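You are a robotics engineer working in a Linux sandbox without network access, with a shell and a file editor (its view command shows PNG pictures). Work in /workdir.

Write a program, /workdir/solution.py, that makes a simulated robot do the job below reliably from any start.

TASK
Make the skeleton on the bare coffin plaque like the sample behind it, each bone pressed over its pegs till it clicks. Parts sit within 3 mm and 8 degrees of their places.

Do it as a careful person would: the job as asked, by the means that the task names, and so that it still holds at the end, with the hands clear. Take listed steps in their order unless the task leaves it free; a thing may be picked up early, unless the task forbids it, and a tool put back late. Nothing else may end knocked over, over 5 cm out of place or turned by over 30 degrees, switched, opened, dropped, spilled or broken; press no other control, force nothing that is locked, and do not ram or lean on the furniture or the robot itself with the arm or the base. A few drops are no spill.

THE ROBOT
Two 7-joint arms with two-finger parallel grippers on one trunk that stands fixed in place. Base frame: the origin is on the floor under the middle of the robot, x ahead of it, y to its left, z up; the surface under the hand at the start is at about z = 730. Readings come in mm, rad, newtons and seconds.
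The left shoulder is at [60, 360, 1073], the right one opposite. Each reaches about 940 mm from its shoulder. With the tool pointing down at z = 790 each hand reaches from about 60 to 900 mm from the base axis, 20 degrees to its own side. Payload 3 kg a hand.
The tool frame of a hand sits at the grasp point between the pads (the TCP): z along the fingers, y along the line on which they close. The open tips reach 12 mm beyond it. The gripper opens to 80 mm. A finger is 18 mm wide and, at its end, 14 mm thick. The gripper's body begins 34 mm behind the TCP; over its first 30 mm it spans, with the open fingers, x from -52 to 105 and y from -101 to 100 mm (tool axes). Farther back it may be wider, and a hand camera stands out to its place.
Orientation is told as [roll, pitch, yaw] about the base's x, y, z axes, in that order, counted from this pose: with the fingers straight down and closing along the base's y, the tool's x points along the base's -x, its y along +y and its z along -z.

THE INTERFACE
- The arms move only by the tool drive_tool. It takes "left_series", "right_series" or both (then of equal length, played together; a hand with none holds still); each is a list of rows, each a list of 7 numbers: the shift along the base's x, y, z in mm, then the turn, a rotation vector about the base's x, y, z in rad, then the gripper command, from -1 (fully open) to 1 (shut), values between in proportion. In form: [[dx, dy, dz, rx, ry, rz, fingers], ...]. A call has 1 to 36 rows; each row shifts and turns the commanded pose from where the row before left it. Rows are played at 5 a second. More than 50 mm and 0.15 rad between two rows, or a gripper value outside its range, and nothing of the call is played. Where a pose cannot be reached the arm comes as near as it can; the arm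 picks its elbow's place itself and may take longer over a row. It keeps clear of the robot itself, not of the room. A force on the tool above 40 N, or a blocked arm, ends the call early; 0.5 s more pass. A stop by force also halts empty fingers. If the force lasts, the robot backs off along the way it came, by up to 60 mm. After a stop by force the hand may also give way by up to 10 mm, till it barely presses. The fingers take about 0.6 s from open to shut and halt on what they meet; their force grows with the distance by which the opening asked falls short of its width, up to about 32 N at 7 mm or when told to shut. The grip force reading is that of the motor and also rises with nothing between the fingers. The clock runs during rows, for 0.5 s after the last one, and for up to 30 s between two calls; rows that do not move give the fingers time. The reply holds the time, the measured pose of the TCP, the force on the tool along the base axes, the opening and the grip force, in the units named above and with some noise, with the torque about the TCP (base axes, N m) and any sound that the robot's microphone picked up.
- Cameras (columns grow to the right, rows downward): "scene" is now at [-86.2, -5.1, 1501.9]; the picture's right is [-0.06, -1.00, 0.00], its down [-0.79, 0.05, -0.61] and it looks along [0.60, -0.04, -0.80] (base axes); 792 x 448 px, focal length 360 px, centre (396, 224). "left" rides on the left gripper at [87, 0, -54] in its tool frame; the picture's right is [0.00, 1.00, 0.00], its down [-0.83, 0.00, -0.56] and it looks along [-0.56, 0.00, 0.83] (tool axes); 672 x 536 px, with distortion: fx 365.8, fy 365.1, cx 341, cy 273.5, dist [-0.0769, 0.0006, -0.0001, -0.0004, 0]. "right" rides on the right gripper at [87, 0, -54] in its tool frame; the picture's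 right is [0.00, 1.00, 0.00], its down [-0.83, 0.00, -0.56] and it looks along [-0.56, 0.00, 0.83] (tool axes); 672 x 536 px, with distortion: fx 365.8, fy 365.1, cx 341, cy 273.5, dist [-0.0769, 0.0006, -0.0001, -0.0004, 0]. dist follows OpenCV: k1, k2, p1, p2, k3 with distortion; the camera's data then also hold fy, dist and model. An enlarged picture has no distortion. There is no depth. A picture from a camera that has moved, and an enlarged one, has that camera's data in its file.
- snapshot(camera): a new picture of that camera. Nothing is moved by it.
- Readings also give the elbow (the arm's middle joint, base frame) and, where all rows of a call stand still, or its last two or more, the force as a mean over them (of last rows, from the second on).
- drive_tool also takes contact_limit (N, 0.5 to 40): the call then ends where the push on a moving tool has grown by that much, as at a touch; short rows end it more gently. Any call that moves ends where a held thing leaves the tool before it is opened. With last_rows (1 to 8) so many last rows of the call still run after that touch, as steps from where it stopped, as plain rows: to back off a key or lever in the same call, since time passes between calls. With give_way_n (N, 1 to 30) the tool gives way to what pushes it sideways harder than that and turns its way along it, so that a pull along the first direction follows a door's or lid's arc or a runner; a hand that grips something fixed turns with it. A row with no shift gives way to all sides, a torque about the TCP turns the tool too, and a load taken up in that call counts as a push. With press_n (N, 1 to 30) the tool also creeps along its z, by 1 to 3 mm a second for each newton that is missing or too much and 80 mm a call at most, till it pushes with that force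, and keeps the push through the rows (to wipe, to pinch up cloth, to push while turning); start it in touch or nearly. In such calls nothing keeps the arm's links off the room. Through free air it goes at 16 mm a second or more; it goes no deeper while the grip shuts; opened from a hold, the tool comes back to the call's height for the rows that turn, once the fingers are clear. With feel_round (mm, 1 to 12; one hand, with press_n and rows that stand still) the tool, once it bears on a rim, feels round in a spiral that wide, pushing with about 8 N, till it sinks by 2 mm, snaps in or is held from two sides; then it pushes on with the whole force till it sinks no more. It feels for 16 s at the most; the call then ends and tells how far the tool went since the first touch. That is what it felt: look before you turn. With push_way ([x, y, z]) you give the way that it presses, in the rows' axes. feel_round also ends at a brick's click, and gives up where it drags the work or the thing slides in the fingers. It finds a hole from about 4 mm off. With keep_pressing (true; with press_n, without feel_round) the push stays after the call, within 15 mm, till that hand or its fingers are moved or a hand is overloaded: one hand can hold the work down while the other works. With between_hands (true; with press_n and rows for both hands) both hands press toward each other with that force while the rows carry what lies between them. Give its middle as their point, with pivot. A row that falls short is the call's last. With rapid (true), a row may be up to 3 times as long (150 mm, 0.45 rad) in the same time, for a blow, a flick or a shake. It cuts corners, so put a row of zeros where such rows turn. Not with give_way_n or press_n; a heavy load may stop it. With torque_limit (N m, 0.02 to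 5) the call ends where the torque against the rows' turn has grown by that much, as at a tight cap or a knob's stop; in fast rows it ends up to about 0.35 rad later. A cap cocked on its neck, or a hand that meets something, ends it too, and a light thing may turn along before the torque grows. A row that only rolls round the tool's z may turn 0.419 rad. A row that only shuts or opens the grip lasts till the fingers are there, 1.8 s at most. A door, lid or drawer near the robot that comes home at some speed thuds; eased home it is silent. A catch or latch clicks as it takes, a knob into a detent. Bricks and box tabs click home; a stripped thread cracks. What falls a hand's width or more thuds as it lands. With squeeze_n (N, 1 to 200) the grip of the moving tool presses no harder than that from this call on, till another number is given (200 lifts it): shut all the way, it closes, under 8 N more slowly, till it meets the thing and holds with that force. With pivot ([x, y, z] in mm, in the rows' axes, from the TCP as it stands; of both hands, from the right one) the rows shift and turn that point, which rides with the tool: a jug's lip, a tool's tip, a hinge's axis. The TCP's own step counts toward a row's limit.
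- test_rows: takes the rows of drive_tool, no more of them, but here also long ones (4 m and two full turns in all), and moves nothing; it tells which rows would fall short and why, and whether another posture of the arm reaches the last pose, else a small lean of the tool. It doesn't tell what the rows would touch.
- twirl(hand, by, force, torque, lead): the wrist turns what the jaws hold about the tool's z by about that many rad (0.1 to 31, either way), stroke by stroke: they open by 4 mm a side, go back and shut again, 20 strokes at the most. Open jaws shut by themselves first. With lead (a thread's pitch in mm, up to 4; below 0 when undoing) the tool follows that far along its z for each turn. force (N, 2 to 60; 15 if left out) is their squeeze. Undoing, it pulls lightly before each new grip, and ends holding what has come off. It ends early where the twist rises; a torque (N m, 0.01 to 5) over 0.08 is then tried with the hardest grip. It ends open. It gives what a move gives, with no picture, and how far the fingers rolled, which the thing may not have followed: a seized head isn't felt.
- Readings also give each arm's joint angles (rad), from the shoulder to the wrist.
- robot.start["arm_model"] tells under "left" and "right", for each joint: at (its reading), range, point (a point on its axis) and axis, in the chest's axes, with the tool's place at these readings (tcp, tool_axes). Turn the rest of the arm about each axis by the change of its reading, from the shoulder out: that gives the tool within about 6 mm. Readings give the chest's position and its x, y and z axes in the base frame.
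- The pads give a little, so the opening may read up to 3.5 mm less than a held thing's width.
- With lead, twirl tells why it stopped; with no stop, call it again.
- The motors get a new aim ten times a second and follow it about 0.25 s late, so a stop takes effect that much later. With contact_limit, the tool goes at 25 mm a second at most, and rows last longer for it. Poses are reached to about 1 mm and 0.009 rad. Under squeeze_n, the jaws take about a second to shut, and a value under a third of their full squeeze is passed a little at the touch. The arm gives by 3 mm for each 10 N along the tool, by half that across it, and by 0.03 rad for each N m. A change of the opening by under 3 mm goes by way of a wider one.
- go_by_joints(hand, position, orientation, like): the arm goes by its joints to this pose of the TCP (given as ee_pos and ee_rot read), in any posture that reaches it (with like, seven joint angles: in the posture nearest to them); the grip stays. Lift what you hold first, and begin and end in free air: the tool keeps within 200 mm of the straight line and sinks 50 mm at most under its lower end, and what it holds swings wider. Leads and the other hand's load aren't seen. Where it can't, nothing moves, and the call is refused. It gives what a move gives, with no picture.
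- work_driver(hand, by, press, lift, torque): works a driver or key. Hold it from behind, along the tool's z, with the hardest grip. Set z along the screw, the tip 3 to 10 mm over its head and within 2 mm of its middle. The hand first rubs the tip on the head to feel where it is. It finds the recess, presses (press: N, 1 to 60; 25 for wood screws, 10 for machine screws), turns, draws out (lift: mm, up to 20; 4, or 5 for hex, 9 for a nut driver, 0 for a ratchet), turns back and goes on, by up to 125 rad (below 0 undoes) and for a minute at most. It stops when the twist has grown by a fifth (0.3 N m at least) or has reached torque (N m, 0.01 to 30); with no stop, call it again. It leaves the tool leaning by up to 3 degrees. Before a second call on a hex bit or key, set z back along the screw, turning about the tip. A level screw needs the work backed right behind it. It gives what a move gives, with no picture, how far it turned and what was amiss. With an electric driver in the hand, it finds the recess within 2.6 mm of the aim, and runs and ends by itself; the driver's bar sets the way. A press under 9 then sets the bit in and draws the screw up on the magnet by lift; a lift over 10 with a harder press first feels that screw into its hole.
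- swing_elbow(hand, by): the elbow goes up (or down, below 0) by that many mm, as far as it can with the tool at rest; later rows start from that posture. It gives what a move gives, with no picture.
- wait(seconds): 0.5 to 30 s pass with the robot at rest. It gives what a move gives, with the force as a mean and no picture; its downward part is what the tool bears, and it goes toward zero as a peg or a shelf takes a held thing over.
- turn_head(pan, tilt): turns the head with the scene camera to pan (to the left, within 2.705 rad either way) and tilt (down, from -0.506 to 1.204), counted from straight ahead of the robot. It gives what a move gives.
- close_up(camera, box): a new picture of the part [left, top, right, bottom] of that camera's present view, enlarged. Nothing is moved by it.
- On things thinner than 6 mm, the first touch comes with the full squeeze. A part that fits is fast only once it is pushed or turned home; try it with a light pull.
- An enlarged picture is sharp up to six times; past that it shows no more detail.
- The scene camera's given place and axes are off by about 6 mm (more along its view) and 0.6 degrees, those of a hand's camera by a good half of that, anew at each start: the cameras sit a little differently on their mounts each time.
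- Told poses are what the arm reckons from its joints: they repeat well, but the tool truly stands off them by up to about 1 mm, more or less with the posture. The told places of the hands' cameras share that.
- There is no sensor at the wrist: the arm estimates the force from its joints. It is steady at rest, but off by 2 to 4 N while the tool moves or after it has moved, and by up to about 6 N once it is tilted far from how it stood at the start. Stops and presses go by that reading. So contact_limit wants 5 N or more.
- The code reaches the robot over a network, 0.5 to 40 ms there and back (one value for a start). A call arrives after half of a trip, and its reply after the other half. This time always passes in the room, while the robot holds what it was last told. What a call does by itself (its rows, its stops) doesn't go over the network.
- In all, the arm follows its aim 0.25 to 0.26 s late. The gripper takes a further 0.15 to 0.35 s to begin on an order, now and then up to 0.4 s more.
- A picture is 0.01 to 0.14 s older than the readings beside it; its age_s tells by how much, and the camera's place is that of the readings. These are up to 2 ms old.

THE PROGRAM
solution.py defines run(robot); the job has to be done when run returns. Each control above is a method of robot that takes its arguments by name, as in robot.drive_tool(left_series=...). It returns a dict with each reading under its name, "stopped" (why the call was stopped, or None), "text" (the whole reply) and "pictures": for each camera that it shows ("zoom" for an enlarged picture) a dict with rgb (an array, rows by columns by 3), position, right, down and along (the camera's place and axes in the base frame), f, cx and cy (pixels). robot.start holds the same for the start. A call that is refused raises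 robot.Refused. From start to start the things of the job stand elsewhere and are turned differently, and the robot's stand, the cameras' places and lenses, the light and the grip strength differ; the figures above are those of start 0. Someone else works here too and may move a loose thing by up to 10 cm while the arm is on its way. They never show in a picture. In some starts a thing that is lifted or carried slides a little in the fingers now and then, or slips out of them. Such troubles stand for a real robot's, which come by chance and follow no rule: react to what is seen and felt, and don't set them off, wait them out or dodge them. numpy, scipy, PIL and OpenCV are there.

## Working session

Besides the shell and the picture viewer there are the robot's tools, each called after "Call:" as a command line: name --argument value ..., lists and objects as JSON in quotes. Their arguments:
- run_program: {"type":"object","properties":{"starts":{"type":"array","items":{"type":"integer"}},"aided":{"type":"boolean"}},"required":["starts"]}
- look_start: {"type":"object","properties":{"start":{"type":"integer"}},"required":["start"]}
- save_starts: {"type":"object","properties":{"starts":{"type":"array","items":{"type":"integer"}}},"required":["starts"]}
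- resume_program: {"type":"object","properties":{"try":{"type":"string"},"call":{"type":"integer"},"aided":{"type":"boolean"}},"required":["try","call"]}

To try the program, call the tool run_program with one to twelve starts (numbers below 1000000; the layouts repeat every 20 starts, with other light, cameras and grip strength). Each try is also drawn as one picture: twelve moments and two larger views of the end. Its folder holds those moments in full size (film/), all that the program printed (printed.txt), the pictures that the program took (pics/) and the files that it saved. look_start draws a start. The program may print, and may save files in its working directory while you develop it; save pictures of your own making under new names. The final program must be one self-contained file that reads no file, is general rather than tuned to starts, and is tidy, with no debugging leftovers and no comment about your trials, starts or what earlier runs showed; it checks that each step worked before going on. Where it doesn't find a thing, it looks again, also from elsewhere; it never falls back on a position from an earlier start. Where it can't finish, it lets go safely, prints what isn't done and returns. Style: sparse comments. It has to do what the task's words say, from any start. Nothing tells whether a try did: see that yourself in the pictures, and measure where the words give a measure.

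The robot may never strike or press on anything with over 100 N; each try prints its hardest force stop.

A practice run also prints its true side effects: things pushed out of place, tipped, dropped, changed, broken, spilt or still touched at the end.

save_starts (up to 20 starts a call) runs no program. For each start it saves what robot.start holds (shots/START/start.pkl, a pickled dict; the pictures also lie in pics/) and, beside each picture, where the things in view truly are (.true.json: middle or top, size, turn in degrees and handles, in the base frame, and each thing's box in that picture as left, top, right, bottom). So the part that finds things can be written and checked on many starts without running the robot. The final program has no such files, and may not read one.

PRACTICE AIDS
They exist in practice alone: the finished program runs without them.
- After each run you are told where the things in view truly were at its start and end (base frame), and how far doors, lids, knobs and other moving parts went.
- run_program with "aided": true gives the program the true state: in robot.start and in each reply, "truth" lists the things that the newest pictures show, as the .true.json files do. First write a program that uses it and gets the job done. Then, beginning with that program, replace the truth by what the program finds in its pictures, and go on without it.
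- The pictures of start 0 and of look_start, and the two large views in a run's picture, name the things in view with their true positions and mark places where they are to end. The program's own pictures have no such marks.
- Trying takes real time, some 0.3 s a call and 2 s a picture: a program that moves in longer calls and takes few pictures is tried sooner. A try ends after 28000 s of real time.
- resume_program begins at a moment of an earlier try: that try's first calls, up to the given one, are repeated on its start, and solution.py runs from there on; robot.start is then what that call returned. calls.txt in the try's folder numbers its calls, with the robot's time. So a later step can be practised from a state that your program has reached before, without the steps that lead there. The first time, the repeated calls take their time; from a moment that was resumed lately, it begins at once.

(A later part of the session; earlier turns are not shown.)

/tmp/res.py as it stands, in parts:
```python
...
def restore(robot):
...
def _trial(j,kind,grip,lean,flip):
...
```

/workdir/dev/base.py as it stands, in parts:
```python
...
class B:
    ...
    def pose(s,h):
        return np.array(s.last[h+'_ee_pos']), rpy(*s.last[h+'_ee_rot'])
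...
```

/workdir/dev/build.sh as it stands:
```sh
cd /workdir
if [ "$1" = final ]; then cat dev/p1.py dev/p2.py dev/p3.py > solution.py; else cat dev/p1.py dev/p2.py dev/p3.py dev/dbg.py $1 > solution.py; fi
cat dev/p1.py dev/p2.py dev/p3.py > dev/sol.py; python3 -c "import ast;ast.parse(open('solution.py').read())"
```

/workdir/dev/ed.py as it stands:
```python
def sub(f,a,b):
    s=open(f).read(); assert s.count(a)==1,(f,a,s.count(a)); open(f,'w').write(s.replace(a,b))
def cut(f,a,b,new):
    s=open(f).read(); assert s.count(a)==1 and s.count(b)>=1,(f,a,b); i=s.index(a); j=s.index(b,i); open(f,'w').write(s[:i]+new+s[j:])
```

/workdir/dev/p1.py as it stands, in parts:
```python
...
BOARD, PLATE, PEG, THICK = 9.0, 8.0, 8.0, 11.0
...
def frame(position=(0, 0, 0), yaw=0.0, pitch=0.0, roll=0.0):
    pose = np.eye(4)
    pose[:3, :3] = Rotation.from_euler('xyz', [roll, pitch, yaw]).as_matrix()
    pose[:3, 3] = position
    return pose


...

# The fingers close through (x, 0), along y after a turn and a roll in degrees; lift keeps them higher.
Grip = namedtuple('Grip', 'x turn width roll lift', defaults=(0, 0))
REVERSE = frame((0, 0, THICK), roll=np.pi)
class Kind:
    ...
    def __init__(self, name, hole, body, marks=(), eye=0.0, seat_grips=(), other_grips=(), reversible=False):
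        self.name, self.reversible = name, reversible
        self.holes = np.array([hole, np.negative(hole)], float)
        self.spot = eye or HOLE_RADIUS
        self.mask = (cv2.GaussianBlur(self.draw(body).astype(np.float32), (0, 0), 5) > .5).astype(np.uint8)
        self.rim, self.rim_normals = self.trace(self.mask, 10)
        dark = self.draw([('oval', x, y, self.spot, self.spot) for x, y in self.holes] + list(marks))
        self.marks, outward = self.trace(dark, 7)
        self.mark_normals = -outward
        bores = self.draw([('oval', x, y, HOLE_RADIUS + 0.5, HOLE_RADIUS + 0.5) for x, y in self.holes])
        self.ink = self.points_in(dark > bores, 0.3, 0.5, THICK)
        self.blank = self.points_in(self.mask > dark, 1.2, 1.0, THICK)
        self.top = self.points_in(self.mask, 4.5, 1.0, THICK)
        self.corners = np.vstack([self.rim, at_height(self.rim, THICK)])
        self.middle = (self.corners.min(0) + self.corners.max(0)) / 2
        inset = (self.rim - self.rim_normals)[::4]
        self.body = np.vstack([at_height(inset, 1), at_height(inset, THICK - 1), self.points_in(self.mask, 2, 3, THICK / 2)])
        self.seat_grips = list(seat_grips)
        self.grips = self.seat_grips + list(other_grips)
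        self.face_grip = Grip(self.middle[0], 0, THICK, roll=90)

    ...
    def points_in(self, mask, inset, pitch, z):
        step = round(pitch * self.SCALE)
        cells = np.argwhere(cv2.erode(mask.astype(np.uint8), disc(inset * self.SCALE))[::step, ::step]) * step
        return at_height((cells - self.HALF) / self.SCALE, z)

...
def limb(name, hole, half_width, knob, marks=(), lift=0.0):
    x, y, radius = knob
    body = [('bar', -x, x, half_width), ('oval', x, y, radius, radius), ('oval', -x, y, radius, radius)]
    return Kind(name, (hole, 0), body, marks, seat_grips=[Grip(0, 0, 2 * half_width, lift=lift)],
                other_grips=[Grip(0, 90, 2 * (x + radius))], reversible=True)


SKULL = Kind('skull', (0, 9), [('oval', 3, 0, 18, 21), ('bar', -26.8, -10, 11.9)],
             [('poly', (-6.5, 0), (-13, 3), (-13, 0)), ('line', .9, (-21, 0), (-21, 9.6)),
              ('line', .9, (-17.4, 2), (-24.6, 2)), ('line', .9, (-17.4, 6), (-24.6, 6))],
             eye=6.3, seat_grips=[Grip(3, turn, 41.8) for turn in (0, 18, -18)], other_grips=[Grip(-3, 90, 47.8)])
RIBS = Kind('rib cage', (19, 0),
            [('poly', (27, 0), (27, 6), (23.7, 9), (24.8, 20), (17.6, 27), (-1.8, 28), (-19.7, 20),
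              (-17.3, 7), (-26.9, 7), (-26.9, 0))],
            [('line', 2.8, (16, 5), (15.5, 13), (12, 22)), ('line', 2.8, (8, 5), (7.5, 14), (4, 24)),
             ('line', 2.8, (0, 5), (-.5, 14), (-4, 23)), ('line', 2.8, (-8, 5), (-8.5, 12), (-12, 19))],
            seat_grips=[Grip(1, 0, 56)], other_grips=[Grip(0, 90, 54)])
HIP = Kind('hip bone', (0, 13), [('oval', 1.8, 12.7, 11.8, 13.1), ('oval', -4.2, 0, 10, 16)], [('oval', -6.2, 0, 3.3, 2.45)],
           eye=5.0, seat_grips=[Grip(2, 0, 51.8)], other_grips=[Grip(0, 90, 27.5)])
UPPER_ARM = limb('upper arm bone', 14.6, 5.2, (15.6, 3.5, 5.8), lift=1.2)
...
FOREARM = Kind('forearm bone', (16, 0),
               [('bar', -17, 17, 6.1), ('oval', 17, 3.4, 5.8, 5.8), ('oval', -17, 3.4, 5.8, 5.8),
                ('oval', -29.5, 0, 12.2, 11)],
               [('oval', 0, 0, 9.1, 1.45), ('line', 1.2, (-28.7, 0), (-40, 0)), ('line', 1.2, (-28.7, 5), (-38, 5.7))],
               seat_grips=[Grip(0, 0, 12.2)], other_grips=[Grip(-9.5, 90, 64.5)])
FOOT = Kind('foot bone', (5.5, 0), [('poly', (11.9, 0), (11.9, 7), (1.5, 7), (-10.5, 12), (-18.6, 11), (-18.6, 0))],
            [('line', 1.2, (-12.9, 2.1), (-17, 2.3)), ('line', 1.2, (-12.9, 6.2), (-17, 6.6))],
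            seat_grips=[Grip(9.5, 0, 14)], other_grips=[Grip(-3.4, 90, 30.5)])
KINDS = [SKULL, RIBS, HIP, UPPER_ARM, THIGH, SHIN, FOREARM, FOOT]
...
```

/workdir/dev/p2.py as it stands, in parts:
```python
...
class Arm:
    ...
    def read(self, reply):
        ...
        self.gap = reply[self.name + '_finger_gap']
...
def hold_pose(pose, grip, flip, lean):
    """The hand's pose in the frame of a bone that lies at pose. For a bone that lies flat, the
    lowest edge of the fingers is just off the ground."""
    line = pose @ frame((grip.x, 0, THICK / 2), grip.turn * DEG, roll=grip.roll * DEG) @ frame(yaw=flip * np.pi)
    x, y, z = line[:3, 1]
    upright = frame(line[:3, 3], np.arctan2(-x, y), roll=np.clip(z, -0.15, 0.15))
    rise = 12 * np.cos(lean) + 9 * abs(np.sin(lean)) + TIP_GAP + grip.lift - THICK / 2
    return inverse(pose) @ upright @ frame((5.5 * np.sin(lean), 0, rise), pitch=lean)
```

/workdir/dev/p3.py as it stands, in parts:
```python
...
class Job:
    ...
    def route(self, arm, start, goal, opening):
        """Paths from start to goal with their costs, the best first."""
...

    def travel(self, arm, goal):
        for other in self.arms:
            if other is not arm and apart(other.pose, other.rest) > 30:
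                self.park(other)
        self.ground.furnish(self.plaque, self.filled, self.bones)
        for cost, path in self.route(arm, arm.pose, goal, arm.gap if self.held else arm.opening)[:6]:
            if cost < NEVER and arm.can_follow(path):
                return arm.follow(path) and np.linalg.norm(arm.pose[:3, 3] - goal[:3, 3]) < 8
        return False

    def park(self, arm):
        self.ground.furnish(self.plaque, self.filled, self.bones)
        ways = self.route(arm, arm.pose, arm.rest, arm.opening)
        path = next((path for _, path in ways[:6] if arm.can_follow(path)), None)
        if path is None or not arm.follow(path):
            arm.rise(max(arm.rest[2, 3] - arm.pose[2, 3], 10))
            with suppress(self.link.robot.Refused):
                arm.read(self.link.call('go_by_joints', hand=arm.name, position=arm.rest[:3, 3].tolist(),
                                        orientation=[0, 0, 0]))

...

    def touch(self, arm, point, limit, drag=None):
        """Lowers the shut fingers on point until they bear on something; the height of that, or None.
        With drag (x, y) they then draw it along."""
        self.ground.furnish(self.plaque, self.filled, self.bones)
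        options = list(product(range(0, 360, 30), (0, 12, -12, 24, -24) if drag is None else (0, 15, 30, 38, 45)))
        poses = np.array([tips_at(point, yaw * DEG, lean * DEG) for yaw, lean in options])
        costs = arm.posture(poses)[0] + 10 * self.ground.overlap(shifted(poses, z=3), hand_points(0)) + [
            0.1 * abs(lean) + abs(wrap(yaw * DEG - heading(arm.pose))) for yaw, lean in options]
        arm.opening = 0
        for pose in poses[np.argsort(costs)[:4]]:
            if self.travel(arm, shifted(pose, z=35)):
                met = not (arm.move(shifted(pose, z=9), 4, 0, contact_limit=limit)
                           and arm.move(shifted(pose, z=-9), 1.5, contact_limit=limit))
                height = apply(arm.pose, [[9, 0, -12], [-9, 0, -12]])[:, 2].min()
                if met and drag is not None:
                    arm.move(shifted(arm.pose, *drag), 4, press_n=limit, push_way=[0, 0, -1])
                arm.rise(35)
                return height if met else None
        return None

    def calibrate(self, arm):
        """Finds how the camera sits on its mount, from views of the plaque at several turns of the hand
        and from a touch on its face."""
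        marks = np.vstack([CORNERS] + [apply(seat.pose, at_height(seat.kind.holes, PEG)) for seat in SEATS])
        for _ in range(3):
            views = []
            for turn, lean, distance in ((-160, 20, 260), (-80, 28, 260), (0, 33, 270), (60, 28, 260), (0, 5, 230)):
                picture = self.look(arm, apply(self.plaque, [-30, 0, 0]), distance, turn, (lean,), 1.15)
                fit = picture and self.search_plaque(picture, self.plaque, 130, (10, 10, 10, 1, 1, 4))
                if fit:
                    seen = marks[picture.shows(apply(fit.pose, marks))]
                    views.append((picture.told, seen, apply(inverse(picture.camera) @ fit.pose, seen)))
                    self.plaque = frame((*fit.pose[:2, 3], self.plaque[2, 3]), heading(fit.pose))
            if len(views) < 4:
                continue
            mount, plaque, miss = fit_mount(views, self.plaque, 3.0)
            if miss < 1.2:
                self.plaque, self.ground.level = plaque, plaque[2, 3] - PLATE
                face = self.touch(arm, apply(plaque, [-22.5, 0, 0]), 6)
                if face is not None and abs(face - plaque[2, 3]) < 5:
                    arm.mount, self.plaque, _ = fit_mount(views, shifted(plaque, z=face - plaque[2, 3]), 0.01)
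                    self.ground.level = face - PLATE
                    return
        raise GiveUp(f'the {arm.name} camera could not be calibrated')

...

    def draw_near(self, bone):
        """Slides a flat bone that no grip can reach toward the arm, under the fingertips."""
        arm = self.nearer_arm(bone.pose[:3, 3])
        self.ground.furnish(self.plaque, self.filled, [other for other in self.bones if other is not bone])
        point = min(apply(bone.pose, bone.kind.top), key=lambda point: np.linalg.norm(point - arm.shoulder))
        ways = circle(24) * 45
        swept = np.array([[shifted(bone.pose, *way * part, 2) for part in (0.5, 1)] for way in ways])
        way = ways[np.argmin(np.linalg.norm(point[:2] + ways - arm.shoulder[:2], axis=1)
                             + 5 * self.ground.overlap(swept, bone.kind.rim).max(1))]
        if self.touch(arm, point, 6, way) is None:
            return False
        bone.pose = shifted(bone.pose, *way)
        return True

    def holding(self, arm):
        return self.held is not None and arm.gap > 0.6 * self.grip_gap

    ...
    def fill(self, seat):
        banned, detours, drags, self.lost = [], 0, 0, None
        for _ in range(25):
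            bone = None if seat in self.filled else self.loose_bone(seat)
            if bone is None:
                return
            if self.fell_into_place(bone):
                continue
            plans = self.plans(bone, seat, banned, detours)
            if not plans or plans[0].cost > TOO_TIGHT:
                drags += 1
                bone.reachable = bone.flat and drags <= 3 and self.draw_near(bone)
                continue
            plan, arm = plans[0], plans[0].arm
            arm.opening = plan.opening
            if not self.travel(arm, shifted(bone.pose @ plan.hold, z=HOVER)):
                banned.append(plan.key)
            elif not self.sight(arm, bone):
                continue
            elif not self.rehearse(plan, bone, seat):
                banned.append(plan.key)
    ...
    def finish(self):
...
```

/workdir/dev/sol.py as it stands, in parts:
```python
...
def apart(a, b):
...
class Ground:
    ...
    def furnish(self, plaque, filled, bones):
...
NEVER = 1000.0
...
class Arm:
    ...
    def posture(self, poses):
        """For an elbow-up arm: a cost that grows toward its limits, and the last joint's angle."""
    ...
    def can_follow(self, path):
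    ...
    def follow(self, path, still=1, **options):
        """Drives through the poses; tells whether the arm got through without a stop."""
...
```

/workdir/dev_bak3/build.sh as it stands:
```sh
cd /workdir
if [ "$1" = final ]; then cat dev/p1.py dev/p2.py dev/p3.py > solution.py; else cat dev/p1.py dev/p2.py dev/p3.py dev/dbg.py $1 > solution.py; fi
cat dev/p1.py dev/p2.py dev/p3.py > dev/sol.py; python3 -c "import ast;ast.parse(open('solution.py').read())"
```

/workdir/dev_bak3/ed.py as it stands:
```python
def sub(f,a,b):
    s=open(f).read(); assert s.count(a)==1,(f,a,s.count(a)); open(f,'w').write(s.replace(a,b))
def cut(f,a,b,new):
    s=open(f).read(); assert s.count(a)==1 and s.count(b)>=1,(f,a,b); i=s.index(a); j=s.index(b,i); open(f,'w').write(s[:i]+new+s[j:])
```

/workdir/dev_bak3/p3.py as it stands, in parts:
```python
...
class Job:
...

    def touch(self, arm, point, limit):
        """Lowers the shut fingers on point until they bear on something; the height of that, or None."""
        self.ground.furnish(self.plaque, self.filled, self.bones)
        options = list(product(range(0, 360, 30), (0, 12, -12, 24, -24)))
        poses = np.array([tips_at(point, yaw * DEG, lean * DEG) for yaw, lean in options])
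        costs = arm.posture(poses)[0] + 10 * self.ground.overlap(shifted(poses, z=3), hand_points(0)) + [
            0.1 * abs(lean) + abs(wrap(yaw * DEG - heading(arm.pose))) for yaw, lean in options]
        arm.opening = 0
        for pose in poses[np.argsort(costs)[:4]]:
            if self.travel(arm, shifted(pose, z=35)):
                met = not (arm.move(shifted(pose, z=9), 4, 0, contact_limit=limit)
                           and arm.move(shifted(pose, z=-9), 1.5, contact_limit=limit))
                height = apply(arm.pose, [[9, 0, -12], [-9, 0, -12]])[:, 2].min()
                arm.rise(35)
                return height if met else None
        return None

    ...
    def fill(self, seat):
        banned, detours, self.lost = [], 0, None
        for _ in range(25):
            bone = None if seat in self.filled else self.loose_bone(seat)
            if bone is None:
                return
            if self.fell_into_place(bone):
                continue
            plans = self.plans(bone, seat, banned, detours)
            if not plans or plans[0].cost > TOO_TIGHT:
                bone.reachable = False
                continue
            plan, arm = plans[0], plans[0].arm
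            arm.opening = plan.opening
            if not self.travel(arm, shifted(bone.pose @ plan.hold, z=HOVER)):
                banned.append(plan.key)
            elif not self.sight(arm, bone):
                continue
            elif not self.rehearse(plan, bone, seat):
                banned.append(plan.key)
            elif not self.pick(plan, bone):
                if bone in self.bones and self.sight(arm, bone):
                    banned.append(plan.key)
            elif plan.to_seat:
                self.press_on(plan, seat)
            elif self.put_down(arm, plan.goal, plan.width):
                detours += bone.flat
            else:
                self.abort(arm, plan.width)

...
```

```bash
cd /workdir; grep -c 'travel FAILED' runs/01[4-9]_*/log.txt runs/02[0-4]*/log.txt | tr '\n' ' '; cd dev; python3 - <<'E'
from ed import *
old=open('../dev_bak3/p3.py').read()
i=old.index("    def touch(self, arm, point, limit):"); j=old.index("    def calibrate(")
cut('p3.py',"    def touch(self, arm, point, limit, drag=None):","    def calibrate(",old[i:j])
cut('p3.py',"    def draw_near(self, bone):","    def holding(self, arm):","")
sub('p1.py',"""        self.top = self.points_in(self.mask, 4.5, 1.0, THICK)
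""","")
sub('p3.py','''                drags += 1
                bone.reachable = bone.flat and drags <= 3 and self.draw_near(bone)
                continue''','''                bone.reachable = False
                continue''')
sub('p3.py',"banned, detours, drags, self.lost = [], 0, 0, None","banned, detours, self.lost = [], 0, None")
sub('p1.py',"""# The fingers close through (x, 0), along y after a turn and a roll in degrees; lift keeps them higher.
Grip = namedtuple('Grip', 'x turn width roll lift', defaults=(0, 0))""",
"""# The fingers close through (x, 0), along y after a turn and a roll in degrees. lift keeps them
# higher; back draws them back as they lean, so that they fit a narrow waist.
Grip = namedtuple('Grip', 'x turn width roll lift back', defaults=(0, 0, 0))""")
sub('p1.py',"Grip(self.middle[0], 0, THICK, roll=90)","Grip(self.middle[0], 0, THICK, roll=90, back=5.5)")
sub('p1.py',"Grip(0, 0, 2 * half_width, lift=lift)","Grip(0, 0, 2 * half_width, lift=lift, back=5.5)")
sub('p1.py',"Grip(0, 0, 12.2)","Grip(0, 0, 12.2, back=5.5)")
sub('p1.py',"Grip(9.5, 0, 14)","Grip(9.5, 0, 14, back=5.5)")
sub('p1.py',"seat_grips=[Grip(1, 0, 56)], other_grips=[Grip(0, 90, 54)])","seat_grips=[Grip(-1.5, 0, 56)], other_grips=[Grip(0, 90, 54), Grip(5.4, 24, 58), Grip(5.4, -24, 58)])")
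sub('p2.py',"frame((5.5 * np.sin(lean), 0, rise)","frame((grip.back * np.sin(lean), 0, rise)")
E
cat > x8.py <<'E'
def _run(robot):
    j=restore(robot)
    for kind in (RIBS,SKULL,HIP,UPPER_ARM,FOREARM,FOOT):
        for grip in kind.grips:
            if grip.back: continue
            for flip in (0,1):
                for lean in (30,42): _trial(j,kind,grip,lean,flip)
    j.finish()
E
(sed '/^def _run/,$d' x7.py; cat x8.py) > /tmp/x8.py; cd ..; python3 dev/mkres.py 019_start100 66 /tmp/x8.py;  sh dev/build.sh /tmp/res.py; cd dev; python3 t11.py 024_start15 0
```

```text
runs/014_start2/log.txt:0 runs/014_start4/log.txt:3 runs/014_start5/log.txt:0 runs/014_start8/log.txt:0 runs/015_start5/log.txt:0 runs/016_start5/log.txt:0 runs/017_start11/log.txt:0 runs/017_start12/log.txt:1 runs/017_start13/log.txt:0 runs/017_start14/log.txt:0 runs/017_start16/log.txt:0 runs/017_start17/log.txt:0 runs/017_start19/log.txt:0 runs/019_start100/log.txt:0 runs/019_start109/log.txt:0 runs/022_start13/log.txt:0 runs/023_start1/log.txt:0 runs/023_start10/log.txt:0 runs/023_start3/log.txt:0 runs/023_start7/log.txt:0 runs/023_start9/log.txt:25 runs/024_start15/log.txt:0 runs/024_start18/log.txt:0 runs/024_start2/log.txt:0 runs/024_start6/log.txt:1 [714.58  25.28] [1017.99   23.49] [-235. -175. -135. -105.  155.  185.  225.  285.]
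rib cage
 880    0    0    0    2    0    0    0    0
 910    2    2    6    8    2    0    0    0
 940    8    8    8    8    8    8    8    6
```

Call:
resume_program --try "019_start100" --call 66

```text
start 100: the program ran to its end; ended at 709 s after 522 calls; force stops 0; side effects: none; picture: runs/027_start100/film.png
truly, at the start (base frame, mm): coffin plaque middle [525.0, -65.0, 747.0], turned -90.0 degrees; skull middle [347.0, -212.0, 744.0], turned -159.0 degrees; rib cage middle [625.0, 246.0, 744.0], turned -131.0 degrees; hip bone middle [555.0, -400.0, 744.0], turned -80.0 degrees; upper arm bone middle [466.0, 83.0, 744.0], turned 122.0 degrees; upper arm bone middle [635.0, -230.0, 744.0], turned -120.0 degrees; forearm bone middle [561.0, 102.0, 744.0], turned -100.0 degrees; forearm bone middle [512.0, -324.0, 744.0], turned 170.0 degrees; thigh bone middle [525.0, 265.0, 744.0], turned -82.0 degrees; thigh bone middle [450.0, -225.0, 744.0], turned -102.0 degrees; shin bone middle [533.0, 163.0, 744.0], turned 0.0 degrees; shin bone middle [531.0, -214.0, 744.0], turned 11.0 degrees; foot bone middle [437.0, 178.0, 744.0], turned -60.0 degrees; foot bone middle [432.0, -314.0, 744.0], turned -105.0 degrees; skeleton sample middle [815.0, -65.0, 884.0], turned -90.0 degrees; skeleton kit board middle [620.0, -65.0, 734.0], turned -90.0 degrees
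truly, at the end (base frame, mm): coffin plaque middle [525.0, -65.0, 747.0], turned -90.0 degrees; skull middle [356.0, -208.0, 744.0], turned -159.0 degrees; rib cage middle [624.0, 247.0, 744.0], turned -131.0 degrees; hip bone middle [565.0, -400.0, 744.0], turned -84.0 degrees; upper arm bone middle [397.0, 125.0, 744.0], turned 110.0 degrees; upper arm bone middle [635.0, -230.0, 744.0], turned -120.0 degrees; forearm bone middle [560.0, 102.0, 744.0], turned -100.0 degrees; forearm bone middle [512.0, -324.0, 744.0], turned 170.0 degrees; thigh bone middle [525.0, 265.0, 744.0], turned -82.0 degrees; thigh bone middle [450.0, -225.0, 744.0], turned -102.0 degrees; shin bone middle [533.0, 163.0, 744.0], turned 0.0 degrees; shin bone middle [531.0, -214.0, 744.0], turned 11.0 degrees; foot bone middle [438.0, 179.0, 744.0], turned -58.0 degrees; foot bone middle [432.0, -314.0, 744.0], turned -105.0 degrees; ball of twine middle [452.0, 385.0, 766.0], turned -103.0 degrees; winding peg middle [615.0, 472.0, 761.0], turned -90.0 degrees
Not done, missing from the plaque: rib cage, skull, hip bone, right thigh bone, right foot bone, right shin bone, right upper arm bone, right forearm bone, left thigh bone, left foot bone, left shin bone, left upper arm bone, left forearm bone
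```

```bash
cd /workdir; grep -E ' T |!!' runs/027_start100/log.txt | grep -v skip | cut -c1-150; grep -B2 -A2 'travel FAILED' runs/023_start9/log.txt | cut -c1-170 | head -40
```

```text
 102.8 T rib cage x -1.5 turn 0 lean 30 flip 0 gap 54.5 0.97 [ 0.24  0.3   0.86  0.25  0.09 -0.08]
 115.1 T rib cage x -1.5 turn 0 lean 42 flip 0 gap 54.7 0.98 [0.17 0.1  0.43 0.18 0.21 0.1 ]
 129.9 T rib cage x 0 turn 90 lean 30 flip 0 gap 53.1 0.99 [-0.67 -0.78  0.47 -0.56 -0.49 -0.03]
 146.8 T rib cage x 0 turn 90 lean 30 flip 1 gap 53.1 0.99 [-0.18  0.07  0.69  0.63 -0.29 -0.  ]
 159.1 T rib cage x 0 turn 90 lean 42 flip 1 gap 53.1 0.99 [ 0.36  0.2   0.16  0.83 -0.54  0.  ]
 174.4 T rib cage x 5.4 turn 24 lean 30 flip 0 gap 57.0 0.97 [-0.05 -0.26  0.68 -0.25  0.2  -0.09]
 186.8 T rib cage x 5.4 turn 24 lean 42 flip 0 gap 57.0 0.98 [-0.13  0.1   0.58 -0.16  0.13 -0.01]
 199.9 T rib cage x 5.4 turn -24 lean 30 flip 0 gap 56.8 0.98 [-0.06 -0.39  0.67  0.2   0.23  0.1 ]
 212.1 T rib cage x 5.4 turn -24 lean 42 flip 0 gap 56.8 0.98 [-0.1  -1.02  0.58  0.44  0.26 -0.  ]
 231.4 T skull x 3 turn 0 lean 30 flip 0 gap 40.5 0.93 [-0.57  1.56  0.41  0.95  0.52  0.11]
 244.3 T skull x 3 turn 0 lean 42 flip 0 gap 40.7 0.92 [-0.31  0.96  0.16  0.25  0.89  0.07]
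 261.3 T skull x 3 turn 0 lean 30 flip 1 gap 40.7 0.88 [ 0.11  0.15  0.66  0.06 -0.16  0.1 ]
 273.2 T skull x 3 turn 0 lean 42 flip 1 gap 40.7 0.92 [ 0.1   1.37  0.62  0.33 -0.47  0.14]
 289.4 T skull x 3 turn 18 lean 30 flip 0 gap 39.8 0.94 [-0.39  1.22  0.13  0.59  1.    0.15]
 301.9 T skull x 3 turn 18 lean 42 flip 0 gap 39.8 0.94 [-0.41  0.79 -0.32 -0.36  0.71  0.36]
 319.2 T skull x 3 turn 18 lean 30 flip 1 gap 39.8 0.90 [ 0.03 -0.12  0.47  0.72  0.03 -0.35]
 331.4 T skull x 3 turn 18 lean 42 flip 1 gap 40.0 0.93 [ 0.08 -0.37  0.29  0.1  -0.16 -0.05]
 348.8    !! right stopped in row 2 (right hand): the held thing left the tool; the commanded pose is now the measured one [ 355.9 -213.2  758.4] [ 2.
 351.9 T skull x 3 turn -18 lean 30 flip 1 gap 39.3 0.95 [-0.3   1.2   0.73 -0.79 -0.04  0.69]
 363.4 T skull x 3 turn -18 lean 42 flip 1 gap 39.6 0.95 [ 0.5   1.05  0.6  -0.13 -0.42  0.14]
 377.1 T skull x -3 turn 90 lean 30 flip 0 gap 45.8 0.98 [ 0.87 -0.02  0.13 -1.05 -0.3  -0.02]
 388.7 T skull x -3 turn 90 lean 42 flip 0 gap 45.8 0.98 [ 0.74  0.1  -0.18 -1.33 -0.03  0.16]
 409.1 T skull x -3 turn 90 lean 30 flip 1 gap 46.0 0.94 [-0.84  0.14  0.3   0.54  0.76 -0.53]
 422.0 T skull x -3 turn 90 lean 42 flip 1 gap 45.8 0.93 [ 0.24 -0.24 -0.17  0.66  0.38 -0.18]
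 442.1 T hip bone x 2 turn 0 lean 30 flip 0 gap 50.6 0.98 [-0.53  0.07  0.87  0.01  0.21  0.36]
 454.0 T hip bone x 2 turn 0 lean 42 flip 0 gap 50.6 0.95 [-0.21  0.2   0.26 -0.07 -0.51 -0.17]
 468.2 T hip bone x 0 turn 90 lean 30 flip 0 gap 25.1 0.94 [ 2.15 -1.76  0.78 -0.56 -0.34 -4.38]
 480.3 T hip bone x 0 turn 90 lean 42 flip 0 gap 25.3 0.91 [ 1.71 -0.62  0.93 -0.99 -0.44 -4.77]
 497.1 T hip bone x 0 turn 90 lean 30 flip 1 gap 25.3 0.91 [ 2.32  0.58  1.14  0.7  -1.28  2.33]
 508.9 T hip bone x 0 turn 90 lean 42 flip 1 gap 25.1 0.90 [3.53 0.46 0.87 1.08 0.5  2.47]
 529.2 T upper arm bone x 0 turn 90 lean 30 flip 0 gap 0.0 0.01 [ 0.3  -0.32 -0.04  0.    0.01 -0.05]
 541.8 T upper arm bone x 0 turn 90 lean 42 flip 0 gap 42.1 0.96 [ 0.17  0.32 -0.51  0.34 -0.28 -0.05]
 563.1 T upper arm bone x 0 turn 90 lean 30 flip 1 gap 41.9 0.95 [-0.66 -0.36  0.2  -0.35 -0.4   0.21]
 575.3 T upper arm bone x 0 turn 90 lean 42 flip 1 gap 41.9 0.93 [-0.23 -0.09 -0.18 -0.28 -0.79  0.24]
 596.3 T forearm bone x -9.5 turn 90 lean 30 flip 0 gap 63.7 0.89 [ 0.37  0.33 -0.26  0.03  0.18 -0.08]
 608.5 T forearm bone x -9.5 turn 90 lean 42 flip 0 gap 63.5 0.93 [-0.7  -0.06 -0.58  0.13 -0.15 -0.15]
 625.2 T forearm bone x -9.5 turn 90 lean 30 flip 1 gap 63.7 0.88 [ 0.27 -0.68 -0.57  0.27  0.81 -0.41]
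 637.1 T forearm bone x -9.5 turn 90 lean 42 flip 1 gap 63.7 0.90 [-0.24 -0.18 -0.37 -0.1   0.1  -0.1 ]
 658.2 T foot bone x -3.4 turn 90 lean 30 flip 0 gap 30.1 0.95 [ 0.57  0.59 -0.16 -0.65  1.    0.76]
 669.2 T foot bone x -3.4 turn 90 lean 42 flip 0 gap 30.1 0.97 [ 0.3   0.45 -0.31 -1.01  1.22  0.67]
 689.2 T foot bone x -3.4 turn 90 lean 30 flip 1 gap 30.1 0.98 [-0.02 -0.72 -1.    0.86  0.08  0.26]
 700.5 T foot bone x -3.4 turn 90 lean 42 flip 1 gap 30.1 0.98 [-0.22 -0.38 -1.12  0.72  0.04  0.43]
 516.9   cannot follow right [755.95 -13.63 818.46 -36.08  13.63 134.66]
 516.9   cannot follow right [755.95 -13.63 818.46 -36.08  13.63 134.66]
 516.9   travel FAILED right [755.95 -13.63 818.46 -36.08  13.63 134.66] [717.   -35.1  893.4   -0.42   0.02  26.13]
 516.9 -- call 377
 516.9 PLAN right upper arm bone [758. -15. 739. 139.] 3.3 ('right', (0, 0, 10, 0), 0, 37)  seat
--
 516.9   cannot follow right [755.53 -13.26 818.57 -44.37  16.76 132.61]
 516.9   cannot follow right [755.53 -13.26 818.57 -44.37  16.76 132.61]
 516.9   travel FAILED right [755.53 -13.26 818.57 -44.37  16.76 132.61] [717.   -35.1  893.4   -0.42   0.02  26.13]
 516.9 -- call 383
 516.9 PLAN right upper arm bone [758. -15. 739. 139.] 3.5 ('right', (0, 0, 10, 0), 0, 22)  seat
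--
 516.9   cannot follow right [756.46 -14.08 818.07 -26.53  10.02 136.48]
 516.9   cannot follow right [756.46 -14.08 818.07 -26.53  10.02 136.48]
 516.9   travel FAILED right [756.46 -14.08 818.07 -26.53  10.02 136.48] [717.   -35.1  893.4   -0.42   0.02  26.13]
 516.9 -- call 389
 516.9 PLAN right upper arm bone [758. -15. 739. 139.] 8.1 ('right', (0, 0, 10, 0), 0, 38)  [720. -60. 120.]
--
 516.9   cannot follow right [755.47 -13.21 818.57 -45.55  17.21 132.28]
 516.9   cannot follow right [755.47 -13.21 818.57 -45.55  17.21 132.28]
 516.9   travel FAILED right [755.47 -13.21 818.57 -45.55  17.21 132.28] [717.   -35.1  893.4   -0.42   0.02  26.13]
 516.9 -- call 395
 516.9 PLAN right upper arm bone [758. -15. 739. 139.] 15.4 ('right', (0, 0, 10, 0), 0, 30)  seat
--
 516.9   cannot follow right [755.95 -13.63 818.46 -36.08  13.63 134.66]
 516.9   cannot follow right [755.95 -13.63 818.46 -36.08  13.63 134.66]
 516.9   travel FAILED right [755.95 -13.63 818.46 -36.08  13.63 134.66] [717.   -35.1  893.4   -0.42   0.02  26.13]
 516.9 -- call 401
 516.9 PLAN right upper arm bone [758. -15. 739. 139.] 18.3 ('right', (0, 0, 10, 0), 0, 37)  seat
--
 516.9   cannot follow right [755.53 -13.26 818.57 -44.37  16.76 132.61]
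 516.9   cannot follow right [755.53 -13.26 818.57 -44.37  16.76 132.61]
 516.9   travel FAILED right [755.53 -13.26 818.57 -44.37  16.76 132.61] [717.   -35.1  893.4   -0.42   0.02  26.13]
 516.9 -- call 407
 516.9 PLAN right upper arm bone [758. -15. 739. 139.] 18.5 ('right', (0, 0, 10, 0), 0, 22)  seat
--
 516.9   cannot follow right [756.46 -14.08 818.07 -26.53  10.02 136.48]
 516.9   cannot follow right [756.46 -14.08 818.07 -26.53  10.02 136.48]
 516.9   travel FAILED right [756.46 -14.08 818.07 -26.53  10.02 136.48] [717.   -35.1  893.4   -0.42   0.02  26.13]
 516.9 -- call 413
```

```bash
cd /workdir/dev; python3 - <<'E'
from ed import *
cut('p3.py',"    def travel(self, arm, goal):","        if path is None or not arm.follow(path):",'''    def way(self, arm, goal, worst=NEVER):
        """The best path to goal that the arm can follow, or None."""
        self.ground.furnish(self.plaque, self.filled, self.bones)
        ways = self.route(arm, arm.pose, goal, arm.gap if self.held else arm.opening)
        return next((path for cost, path in ways[:6] if cost < worst and arm.can_follow(path)), None)

    def travel(self, arm, goal):
        for other in self.arms:
            if other is not arm and apart(other.pose, other.rest) > 30:
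                self.park(other)
        path = self.way(arm, goal)
        if path is None and not self.held and apart(arm.pose, arm.rest) > 30 and arm.posture(goal)[0] < NEVER:
            self.park(arm)
            path = self.way(arm, goal)
        return path is not None and arm.follow(path) and np.linalg.norm(arm.pose[:3, 3] - goal[:3, 3]) < 8

    def park(self, arm):
        path = self.way(arm, arm.rest, np.inf)
''')
E
cd ..; grep -c ' T [a-z]* [a-z]* *x\| T skull' runs/027_start100/log.txt; sed -n '/ 508.9 T/,/ 541.8 T/p' runs/027_start100/log.txt | cut -c1-140; sh dev/build.sh; diff dev_bak3/p3.py dev/p3.py
```

```text
37
 508.9 T hip bone x 0 turn 90 lean 42 flip 1 gap 25.1 0.90 [3.53 0.46 0.87 1.08 0.5  2.47]
 512.4       fit sight hip bone #86 0.92 228 [ 0.08 -0.38  0.   -0.   -0.    0.26]
 521.7       fit sight upper arm bone #87 0.94 159 [ 0.03 -0.32 -0.    0.    0.   -0.13]
 529.2       fit _trial upper arm bone #88 0.01 41 [ 0.3  -0.32 -0.04  0.    0.01 -0.05]
 529.2 T upper arm bone x 0 turn 90 lean 30 flip 0 gap 0.0 0.01 [ 0.3  -0.32 -0.04  0.    0.01 -0.05]
 532.9       fit sight upper arm bone #89 0.96 159 [-0.1   0.11 -0.   -0.   -0.    0.02]
 532.9    sight FALSE
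 534.6       fit sight upper arm bone #90 0.99 160 [-0.03 -0.19 -0.    0.   -0.    0.1 ]
 541.8       fit _trial upper arm bone #91 0.96 135 [ 0.17  0.32 -0.51  0.34 -0.28 -0.05]
 541.8 T upper arm bone x 0 turn 90 lean 42 flip 0 gap 42.1 0.96 [ 0.17  0.32 -0.51  0.34 -0.28 -0.05]
61a62,67
>     def way(self, arm, goal, worst=NEVER):
>         """The best path to goal that the arm can follow, or None."""
>         self.ground.furnish(self.plaque, self.filled, self.bones)
>         ways = self.route(arm, arm.pose, goal, arm.gap if self.held else arm.opening)
>         return next((path for cost, path in ways[:6] if cost < worst and arm.can_follow(path)), None)
> 
66,70c72,76
<         self.ground.furnish(self.plaque, self.filled, self.bones)
<         for cost, path in self.route(arm, arm.pose, goal, arm.gap if self.held else arm.opening)[:6]:
<             if cost < NEVER and arm.can_follow(path):
<                 return arm.follow(path) and np.linalg.norm(arm.pose[:3, 3] - goal[:3, 3]) < 8
<         return False
---
>         path = self.way(arm, goal)
>         if path is None and not self.held and apart(arm.pose, arm.rest) > 30 and arm.posture(goal)[0] < NEVER:
>             self.park(arm)
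>             path = self.way(arm, goal)
>         return path is not None and arm.follow(path) and np.linalg.norm(arm.pose[:3, 3] - goal[:3, 3]) < 8
73,75c79
<         self.ground.furnish(self.plaque, self.filled, self.bones)
<         ways = self.route(arm, arm.pose, arm.rest, arm.opening)
<         path = next((path for _, path in ways[:6] if arm.can_follow(path)), None)
---
>         path = self.way(arm, arm.rest, np.inf)
275a280,282
>         needed -= sum(bone.kind is seat.kind and bone.flat and not bone.reachable for bone in self.bones)
>         if needed <= 0:
>             return None
305c312
<         if fit.score < 0.4:
---
>         if fit.score < 0.55:
538a546,547
>             if attempt == 1:
>                 self.refind_plaque(arm)
```

Call:
run_program --starts '[115,129,121,127]'

```text
start 115: the program ran to its end; ended at 609 s after 429 calls; force stops 0; side effects: none; picture: runs/028_start115/film.png
truly, at the start (base frame, mm): coffin plaque middle [715.0, 26.0, 747.0], turned -90.0 degrees; skull middle [855.0, -232.0, 744.0], turned -134.0 degrees; rib cage middle [891.0, 262.0, 744.0], turned 103.0 degrees; hip bone middle [735.0, -290.0, 744.0], turned -13.0 degrees; upper arm bone middle [640.0, 186.0, 744.0], turned -75.0 degrees; upper arm bone middle [824.0, -140.0, 744.0], turned -120.0 degrees; forearm bone middle [728.0, 205.0, 744.0], turned 107.0 degrees; forearm bone middle [705.0, -227.0, 744.0], turned -70.0 degrees; thigh bone middle [716.0, 356.0, 744.0], turned -82.0 degrees; thigh bone middle [639.0, -134.0, 744.0], turned -102.0 degrees; shin bone middle [715.0, 271.0, 744.0], turned -115.0 degrees; shin bone middle [743.0, -121.0, 744.0], turned -159.0 degrees; foot bone middle [627.0, 269.0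, 744.0], turned -60.0 degrees; foot bone middle [637.0, -214.0, 744.0], turned -48.0 degrees
truly, at the end (base frame, mm): coffin plaque middle [714.0, 26.0, 747.0], turned -90.0 degrees; skull middle [841.0, 26.0, 753.0], turned -90.0 degrees; rib cage middle [786.0, 26.0, 753.0], turned -90.0 degrees; hip bone middle [742.0, 26.0, 753.0], turned -90.0 degrees; upper arm bone middle [787.0, 82.0, 753.0], turned 90.0 degrees; upper arm bone middle [787.0, -30.0, 753.0], turned -90.0 degrees; forearm bone middle [730.0, 82.0, 753.0], turned -90.0 degrees; forearm bone middle [730.0, -30.0, 753.0], turned -90.0 degrees; thigh bone middle [692.0, 44.0, 753.0], turned 90.0 degrees; thigh bone middle [692.0, 6.0, 753.0], turned 89.0 degrees; shin bone middle [631.0, 44.0, 753.0], turned -90.0 degrees; shin bone middle [631.0, 6.0, 753.0], turned 90.0 degrees; foot bone middle [587.0, 44.0, 753.0], turned -89.0 degrees; foot bone middle [587.0, 6.0, 753.0], turned -90.0 degrees; ball of twine middle [735.0, 497.0, 766.0], turned -84.0 degrees
All bones clicked home and were seen in place.

start 129: the program ran to its end; ended at 598 s after 432 calls; force stops 0; side effects: none; picture: runs/028_start129/film.png
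truly, at the start (base frame, mm): coffin plaque middle [675.0, 85.0, 747.0], turned -90.0 degrees; skull middle [741.0, -147.0, 744.0], turned 91.0 degrees; rib cage middle [882.0, 312.0, 744.0], turned 29.0 degrees; hip bone middle [705.0, -250.0, 744.0], turned -80.0 degrees; upper arm bone middle [600.0, 245.0, 744.0], turned -75.0 degrees; upper arm bone middle [767.0, -68.0, 744.0], turned -155.0 degrees; forearm bone middle [711.0, 252.0, 744.0], turned -100.0 degrees; forearm bone middle [666.0, -168.0, 744.0], turned -70.0 degrees; thigh bone middle [694.0, 401.0, 744.0], turned 89.0 degrees; thigh bone middle [600.0, -75.0, 744.0], turned -102.0 degrees; shin bone middle [675.0, 330.0, 744.0], turned -115.0 degrees; shin bone middle [685.0, -69.0, 744.0], turned -43.0 degrees; foot bone middle [565.0, 323.0, 744.0], turned 32.0 degrees; foot bone middle [582.0, -164.0, 744.0], turned -105.0 degrees; ball of twine middle [666.0, 520.0, 766.0], turned -90.0 degrees; winding peg middle [765.0, 578.0, 761.0], turned -90.0 degrees
truly, at the end (base frame, mm): coffin plaque middle [676.0, 86.0, 747.0], turned -90.0 degrees; skull middle [803.0, 86.0, 753.0], turned -90.0 degrees; rib cage middle [748.0, 86.0, 753.0], turned -90.0 degrees; hip bone middle [704.0, 86.0, 753.0], turned -90.0 degrees; upper arm bone middle [749.0, 142.0, 753.0], turned 91.0 degrees; upper arm bone middle [749.0, 30.0, 753.0], turned -90.0 degrees; forearm bone middle [692.0, 142.0, 753.0], turned -90.0 degrees; forearm bone middle [692.0, 30.0, 753.0], turned -90.0 degrees; thigh bone middle [654.0, 105.0, 753.0], turned 90.0 degrees; thigh bone middle [654.0, 67.0, 753.0], turned 90.0 degrees; shin bone middle [593.0, 105.0, 753.0], turned -90.0 degrees; shin bone middle [593.0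, 67.0, 753.0], turned 90.0 degrees; foot bone middle [549.0, 105.0, 753.0], turned -90.0 degrees; foot bone middle [549.0, 67.0, 753.0], turned -90.0 degrees; ball of twine middle [666.0, 520.0, 766.0], turned -90.0 degrees; winding peg middle [765.0, 578.0, 761.0], turned -90.0 degrees
All bones clicked home and were seen in place.

start 121: the program ran to its end; ended at 533 s after 432 calls; force stops 0; side effects: none; picture: runs/028_start121/film.png
truly, at the start (base frame, mm): coffin plaque middle [575.0, -15.0, 747.0], turned -90.0 degrees; skull middle [717.0, -280.0, 744.0], turned -20.0 degrees; rib cage middle [678.0, 345.0, 744.0], turned -116.0 degrees; hip bone middle [625.0, -343.0, 744.0], turned 40.0 degrees; upper arm bone middle [500.0, 145.0, 744.0], turned -75.0 degrees; upper arm bone middle [703.0, -183.0, 744.0], turned -96.0 degrees; forearm bone middle [611.0, 152.0, 744.0], turned -100.0 degrees; forearm bone middle [566.0, -268.0, 744.0], turned -70.0 degrees; thigh bone middle [575.0, 315.0, 744.0], turned -82.0 degrees; thigh bone middle [502.0, -194.0, 744.0], turned -102.0 degrees; shin bone middle [575.0, 230.0, 744.0], turned -115.0 degrees; shin bone middle [605.0, -172.0, 744.0], turned 131.0 degrees; foot bone middle [487.0, 229.0, 744.0], turned -60.0 degrees; foot bone middle [461.0, -257.0, 744.0], turned 165.0 degrees; ball of twine middle [533.0, 446.0, 766.0], turned -107.0 degrees; winding peg middle [665.0, 478.0, 761.0], turned -90.0 degrees
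truly, at the end (base frame, mm): coffin plaque middle [578.0, -15.0, 747.0], turned -90.0 degrees; skull middle [705.0, -16.0, 753.0], turned -90.0 degrees; rib cage middle [650.0, -16.0, 753.0], turned -90.0 degrees; hip bone middle [606.0, -16.0, 753.0], turned -91.0 degrees; upper arm bone middle [651.0, 40.0, 753.0], turned -91.0 degrees; upper arm bone middle [650.0, -72.0, 753.0], turned -90.0 degrees; forearm bone middle [594.0, 41.0, 753.0], turned -91.0 degrees; forearm bone middle [593.0, -71.0, 753.0], turned -90.0 degrees; thigh bone middle [556.0, 4.0, 753.0], turned -91.0 degrees; thigh bone middle [556.0, -34.0, 753.0], turned -90.0 degrees; shin bone middle [495.0, 4.0, 753.0], turned -91.0 degrees; shin bone middle [495.0, -34.0, 753.0], turned 89.0 degrees; foot bone middle [451.0, 4.0, 753.0], turned -90.0 degrees; foot bone middle [450.0, -34.0, 753.0], turned -89.0 degrees; ball of twine middle [533.0, 446.0, 766.0], turned -107.0 degrees; winding peg middle [665.0, 478.0, 761.0], turned -90.0 degrees
All bones clicked home and were seen in place.

start 127: the program ran to its end; ended at 735 s after 549 calls; force stops 0; side effects: none; picture: runs/028_start127/film.png
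truly, at the start (base frame, mm): coffin plaque middle [725.0, 135.0, 747.0], turned -90.0 degrees; skull middle [904.0, -152.0, 744.0], turned 143.0 degrees; rib cage middle [813.0, 423.0, 744.0], turned 28.0 degrees; hip bone middle [755.0, -200.0, 744.0], turned -80.0 degrees; upper arm bone middle [650.0, 295.0, 744.0], turned -75.0 degrees; upper arm bone middle [811.0, -43.0, 744.0], turned 81.0 degrees; forearm bone middle [761.0, 302.0, 744.0], turned -100.0 degrees; forearm bone middle [715.0, -118.0, 744.0], turned -10.0 degrees; thigh bone middle [725.0, 465.0, 744.0], turned -82.0 degrees; thigh bone middle [650.0, -25.0, 744.0], turned -102.0 degrees; shin bone middle [725.0, 380.0, 744.0], turned -115.0 degrees; shin bone middle [745.0, -30.0, 744.0], turned -84.0 degrees; foot bone middle [637.0, 379.0, 744.0], turned -60.0 degrees; foot bone middle [632.0, -114.0, 744.0], turned -105.0 degrees; ball of twine middle [683.0, 601.0, 766.0], turned -89.0 degrees
truly, at the end (base frame, mm): coffin plaque middle [726.0, 135.0, 747.0], turned -90.0 degrees; skull middle [962.0, -128.0, 744.0], turned 146.0 degrees; rib cage middle [798.0, 135.0, 753.0], turned -90.0 degrees; hip bone middle [754.0, 135.0, 753.0], turned -90.0 degrees; upper arm bone middle [799.0, 191.0, 753.0], turned 91.0 degrees; upper arm bone middle [799.0, 79.0, 753.0], turned 91.0 degrees; forearm bone middle [741.0, 191.0, 753.0], turned -90.0 degrees; forearm bone middle [742.0, 79.0, 753.0], turned -90.0 degrees; thigh bone middle [704.0, 154.0, 753.0], turned -90.0 degrees; thigh bone middle [704.0, 116.0, 753.0], turned 90.0 degrees; shin bone middle [643.0, 154.0, 753.0], turned -90.0 degrees; shin bone middle [643.0, 116.0, 753.0], turned 90.0 degrees; foot bone middle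 [598.0, 154.0, 753.0], turned -90.0 degrees; foot bone middle [599.0, 116.0, 753.0], turned -91.0 degrees; ball of twine middle [683.0, 601.0, 766.0], turned -89.0 degrees
Not done, missing from the plaque: skull
```

```bash
cd /workdir; grep -E 'skull|!!|FAILED' runs/028_start127/log.txt | cut -c1-190 | head -40; for s in 115 129 121; do echo $s; grep -E '!! (left|right)|FAILED|FALSE|False|ABORT' runs/028_start$s/log.txt | cut -c1-150; done
```

```text
 126.4    !! drive_tool ['heard: snap'] call 86
 131.5 PLAN skull [ 901. -154.  739. -127.] 17.1 ('right', (3, 0, 42, 0), 0, 45)  [ 660. -180.  -30.]
 142.7       fit sight skull #23 0.99 402 [ 0.26 -0.1  -0.01 -0.    0.   -0.01]
 152.4       fit sight skull #24 0.98 401 [ 0.1   0.06 -0.   -0.    0.   -0.08]
 152.4 PLAN skull [ 961. -130.  739. -124.] 1040.7 ('right', (3, 0, 42, 0), 0, 45)  [ 660. -180.  -30.]
 196.6    !! drive_tool ['heard: snap'] call 137
 228.2    !! drive_tool ['heard: snap'] call 158
 250.1    !! drive_tool ['heard: snap'] call 179
 285.8    !! drive_tool ['heard: snap'] call 202
 314.3    !! drive_tool ['heard: snap'] call 224
 351.7    !! drive_tool ['heard: snap'] call 248
 402.5    !! drive_tool ['heard: snap'] call 288
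 424.5    !! drive_tool ['heard: snap'] call 309
 446.2    !! drive_tool ['heard: snap'] call 330
 472.5    !! drive_tool ['heard: snap'] call 351
 497.1    !! drive_tool ['heard: snap'] call 372
 522.1   EXAMINE skull [679.25  72.85 753.17] #93 False []
 539.1       fit examine skull #94 0.21 720 [-0.49  3.03 -2.59 -2.8   4.32  3.8 ]
 539.1       fit examine skull #94 0.23 722 [-1.51  3.58 -2.58 -4.38  4.36  5.54]
 539.1       fit examine skull #94 0.25 687 [-0.49  3.26 -2.57 -3.84  4.    0.16]
 539.1       fit examine skull #94 0.20 679 [ 1.31 -2.32 -0.75 -0.86 -0.53  3.04]
 539.1       fit examine skull #94 0.23 691 [ 1.7  -2.24 -1.68  3.56 -0.64 -1.08]
 539.1   EXAMINE skull [569.25 149.58 753.17] #97 False []
 556.6   EXAMINE skull [685.24 169.13 753.17] #101 False []
 597.4   EXAMINE skull [696.35  66.47 753.17] #109 False []
 608.0 PLAN skull [ 961. -130.  739. -124.] 1039.9 ('right', (3, 0, 42, 0), 0, 45)  [750.   0. -90.]
 636.1   EXAMINE skull [677.12  72.69 753.17] #118 False []
 653.2   EXAMINE skull [674.46 195.96 753.17] #122 False []
 670.1       fit examine skull #123 0.24 722 [ 1.94  2.65 -2.62 -4.14  1.9   2.14]
 670.1       fit examine skull #123 0.20 717 [ 1.52  4.55 -1.08  2.72  1.58  3.05]
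 670.1       fit examine skull #123 0.26 722 [ 0.59  3.96 -2.97 -3.7   3.69  1.38]
 670.1       fit examine skull #123 0.21 717 [ 1.28  3.24 -1.18  2.8   1.68  0.93]
 670.1       fit examine skull #123 0.21 717 [ 1.36  4.2  -1.13  1.68  1.2   3.47]
 670.1   EXAMINE skull [568.91 151.75 753.17] #126 False []
 710.2   EXAMINE skull [695.19  66.79 753.17] #134 False []
 720.5 PLAN skull [ 961. -129.  739. -124.] 1040.1 ('right', (3, 0, 42, 0), 0, 45)  [750.   0. -90.]
115
 122.2   pick False gap 0.0 of 56.0
 122.2    sight FALSE
 602.6    sits FALSE
 602.6    sits FALSE
 604.4    sits FALSE
 604.4    sits FALSE
 604.4    sits FALSE
129
 591.9    sits FALSE
 591.9    sits FALSE
 591.9    sits FALSE
 593.7    sits FALSE
 593.7    sits FALSE
 593.7    sits FALSE
121
 156.0    !! right stopped in row 2 (right hand): the held thing left the tool; the commanded pose is now the measured one [ 719.1 -276.8  756.8] [-0.
 261.6   pick False gap 0.0 of 14.0
 261.6    sight FALSE
 526.8    sits FALSE
 526.8    sits FALSE
 528.7    sits FALSE
 528.7    sits FALSE
```

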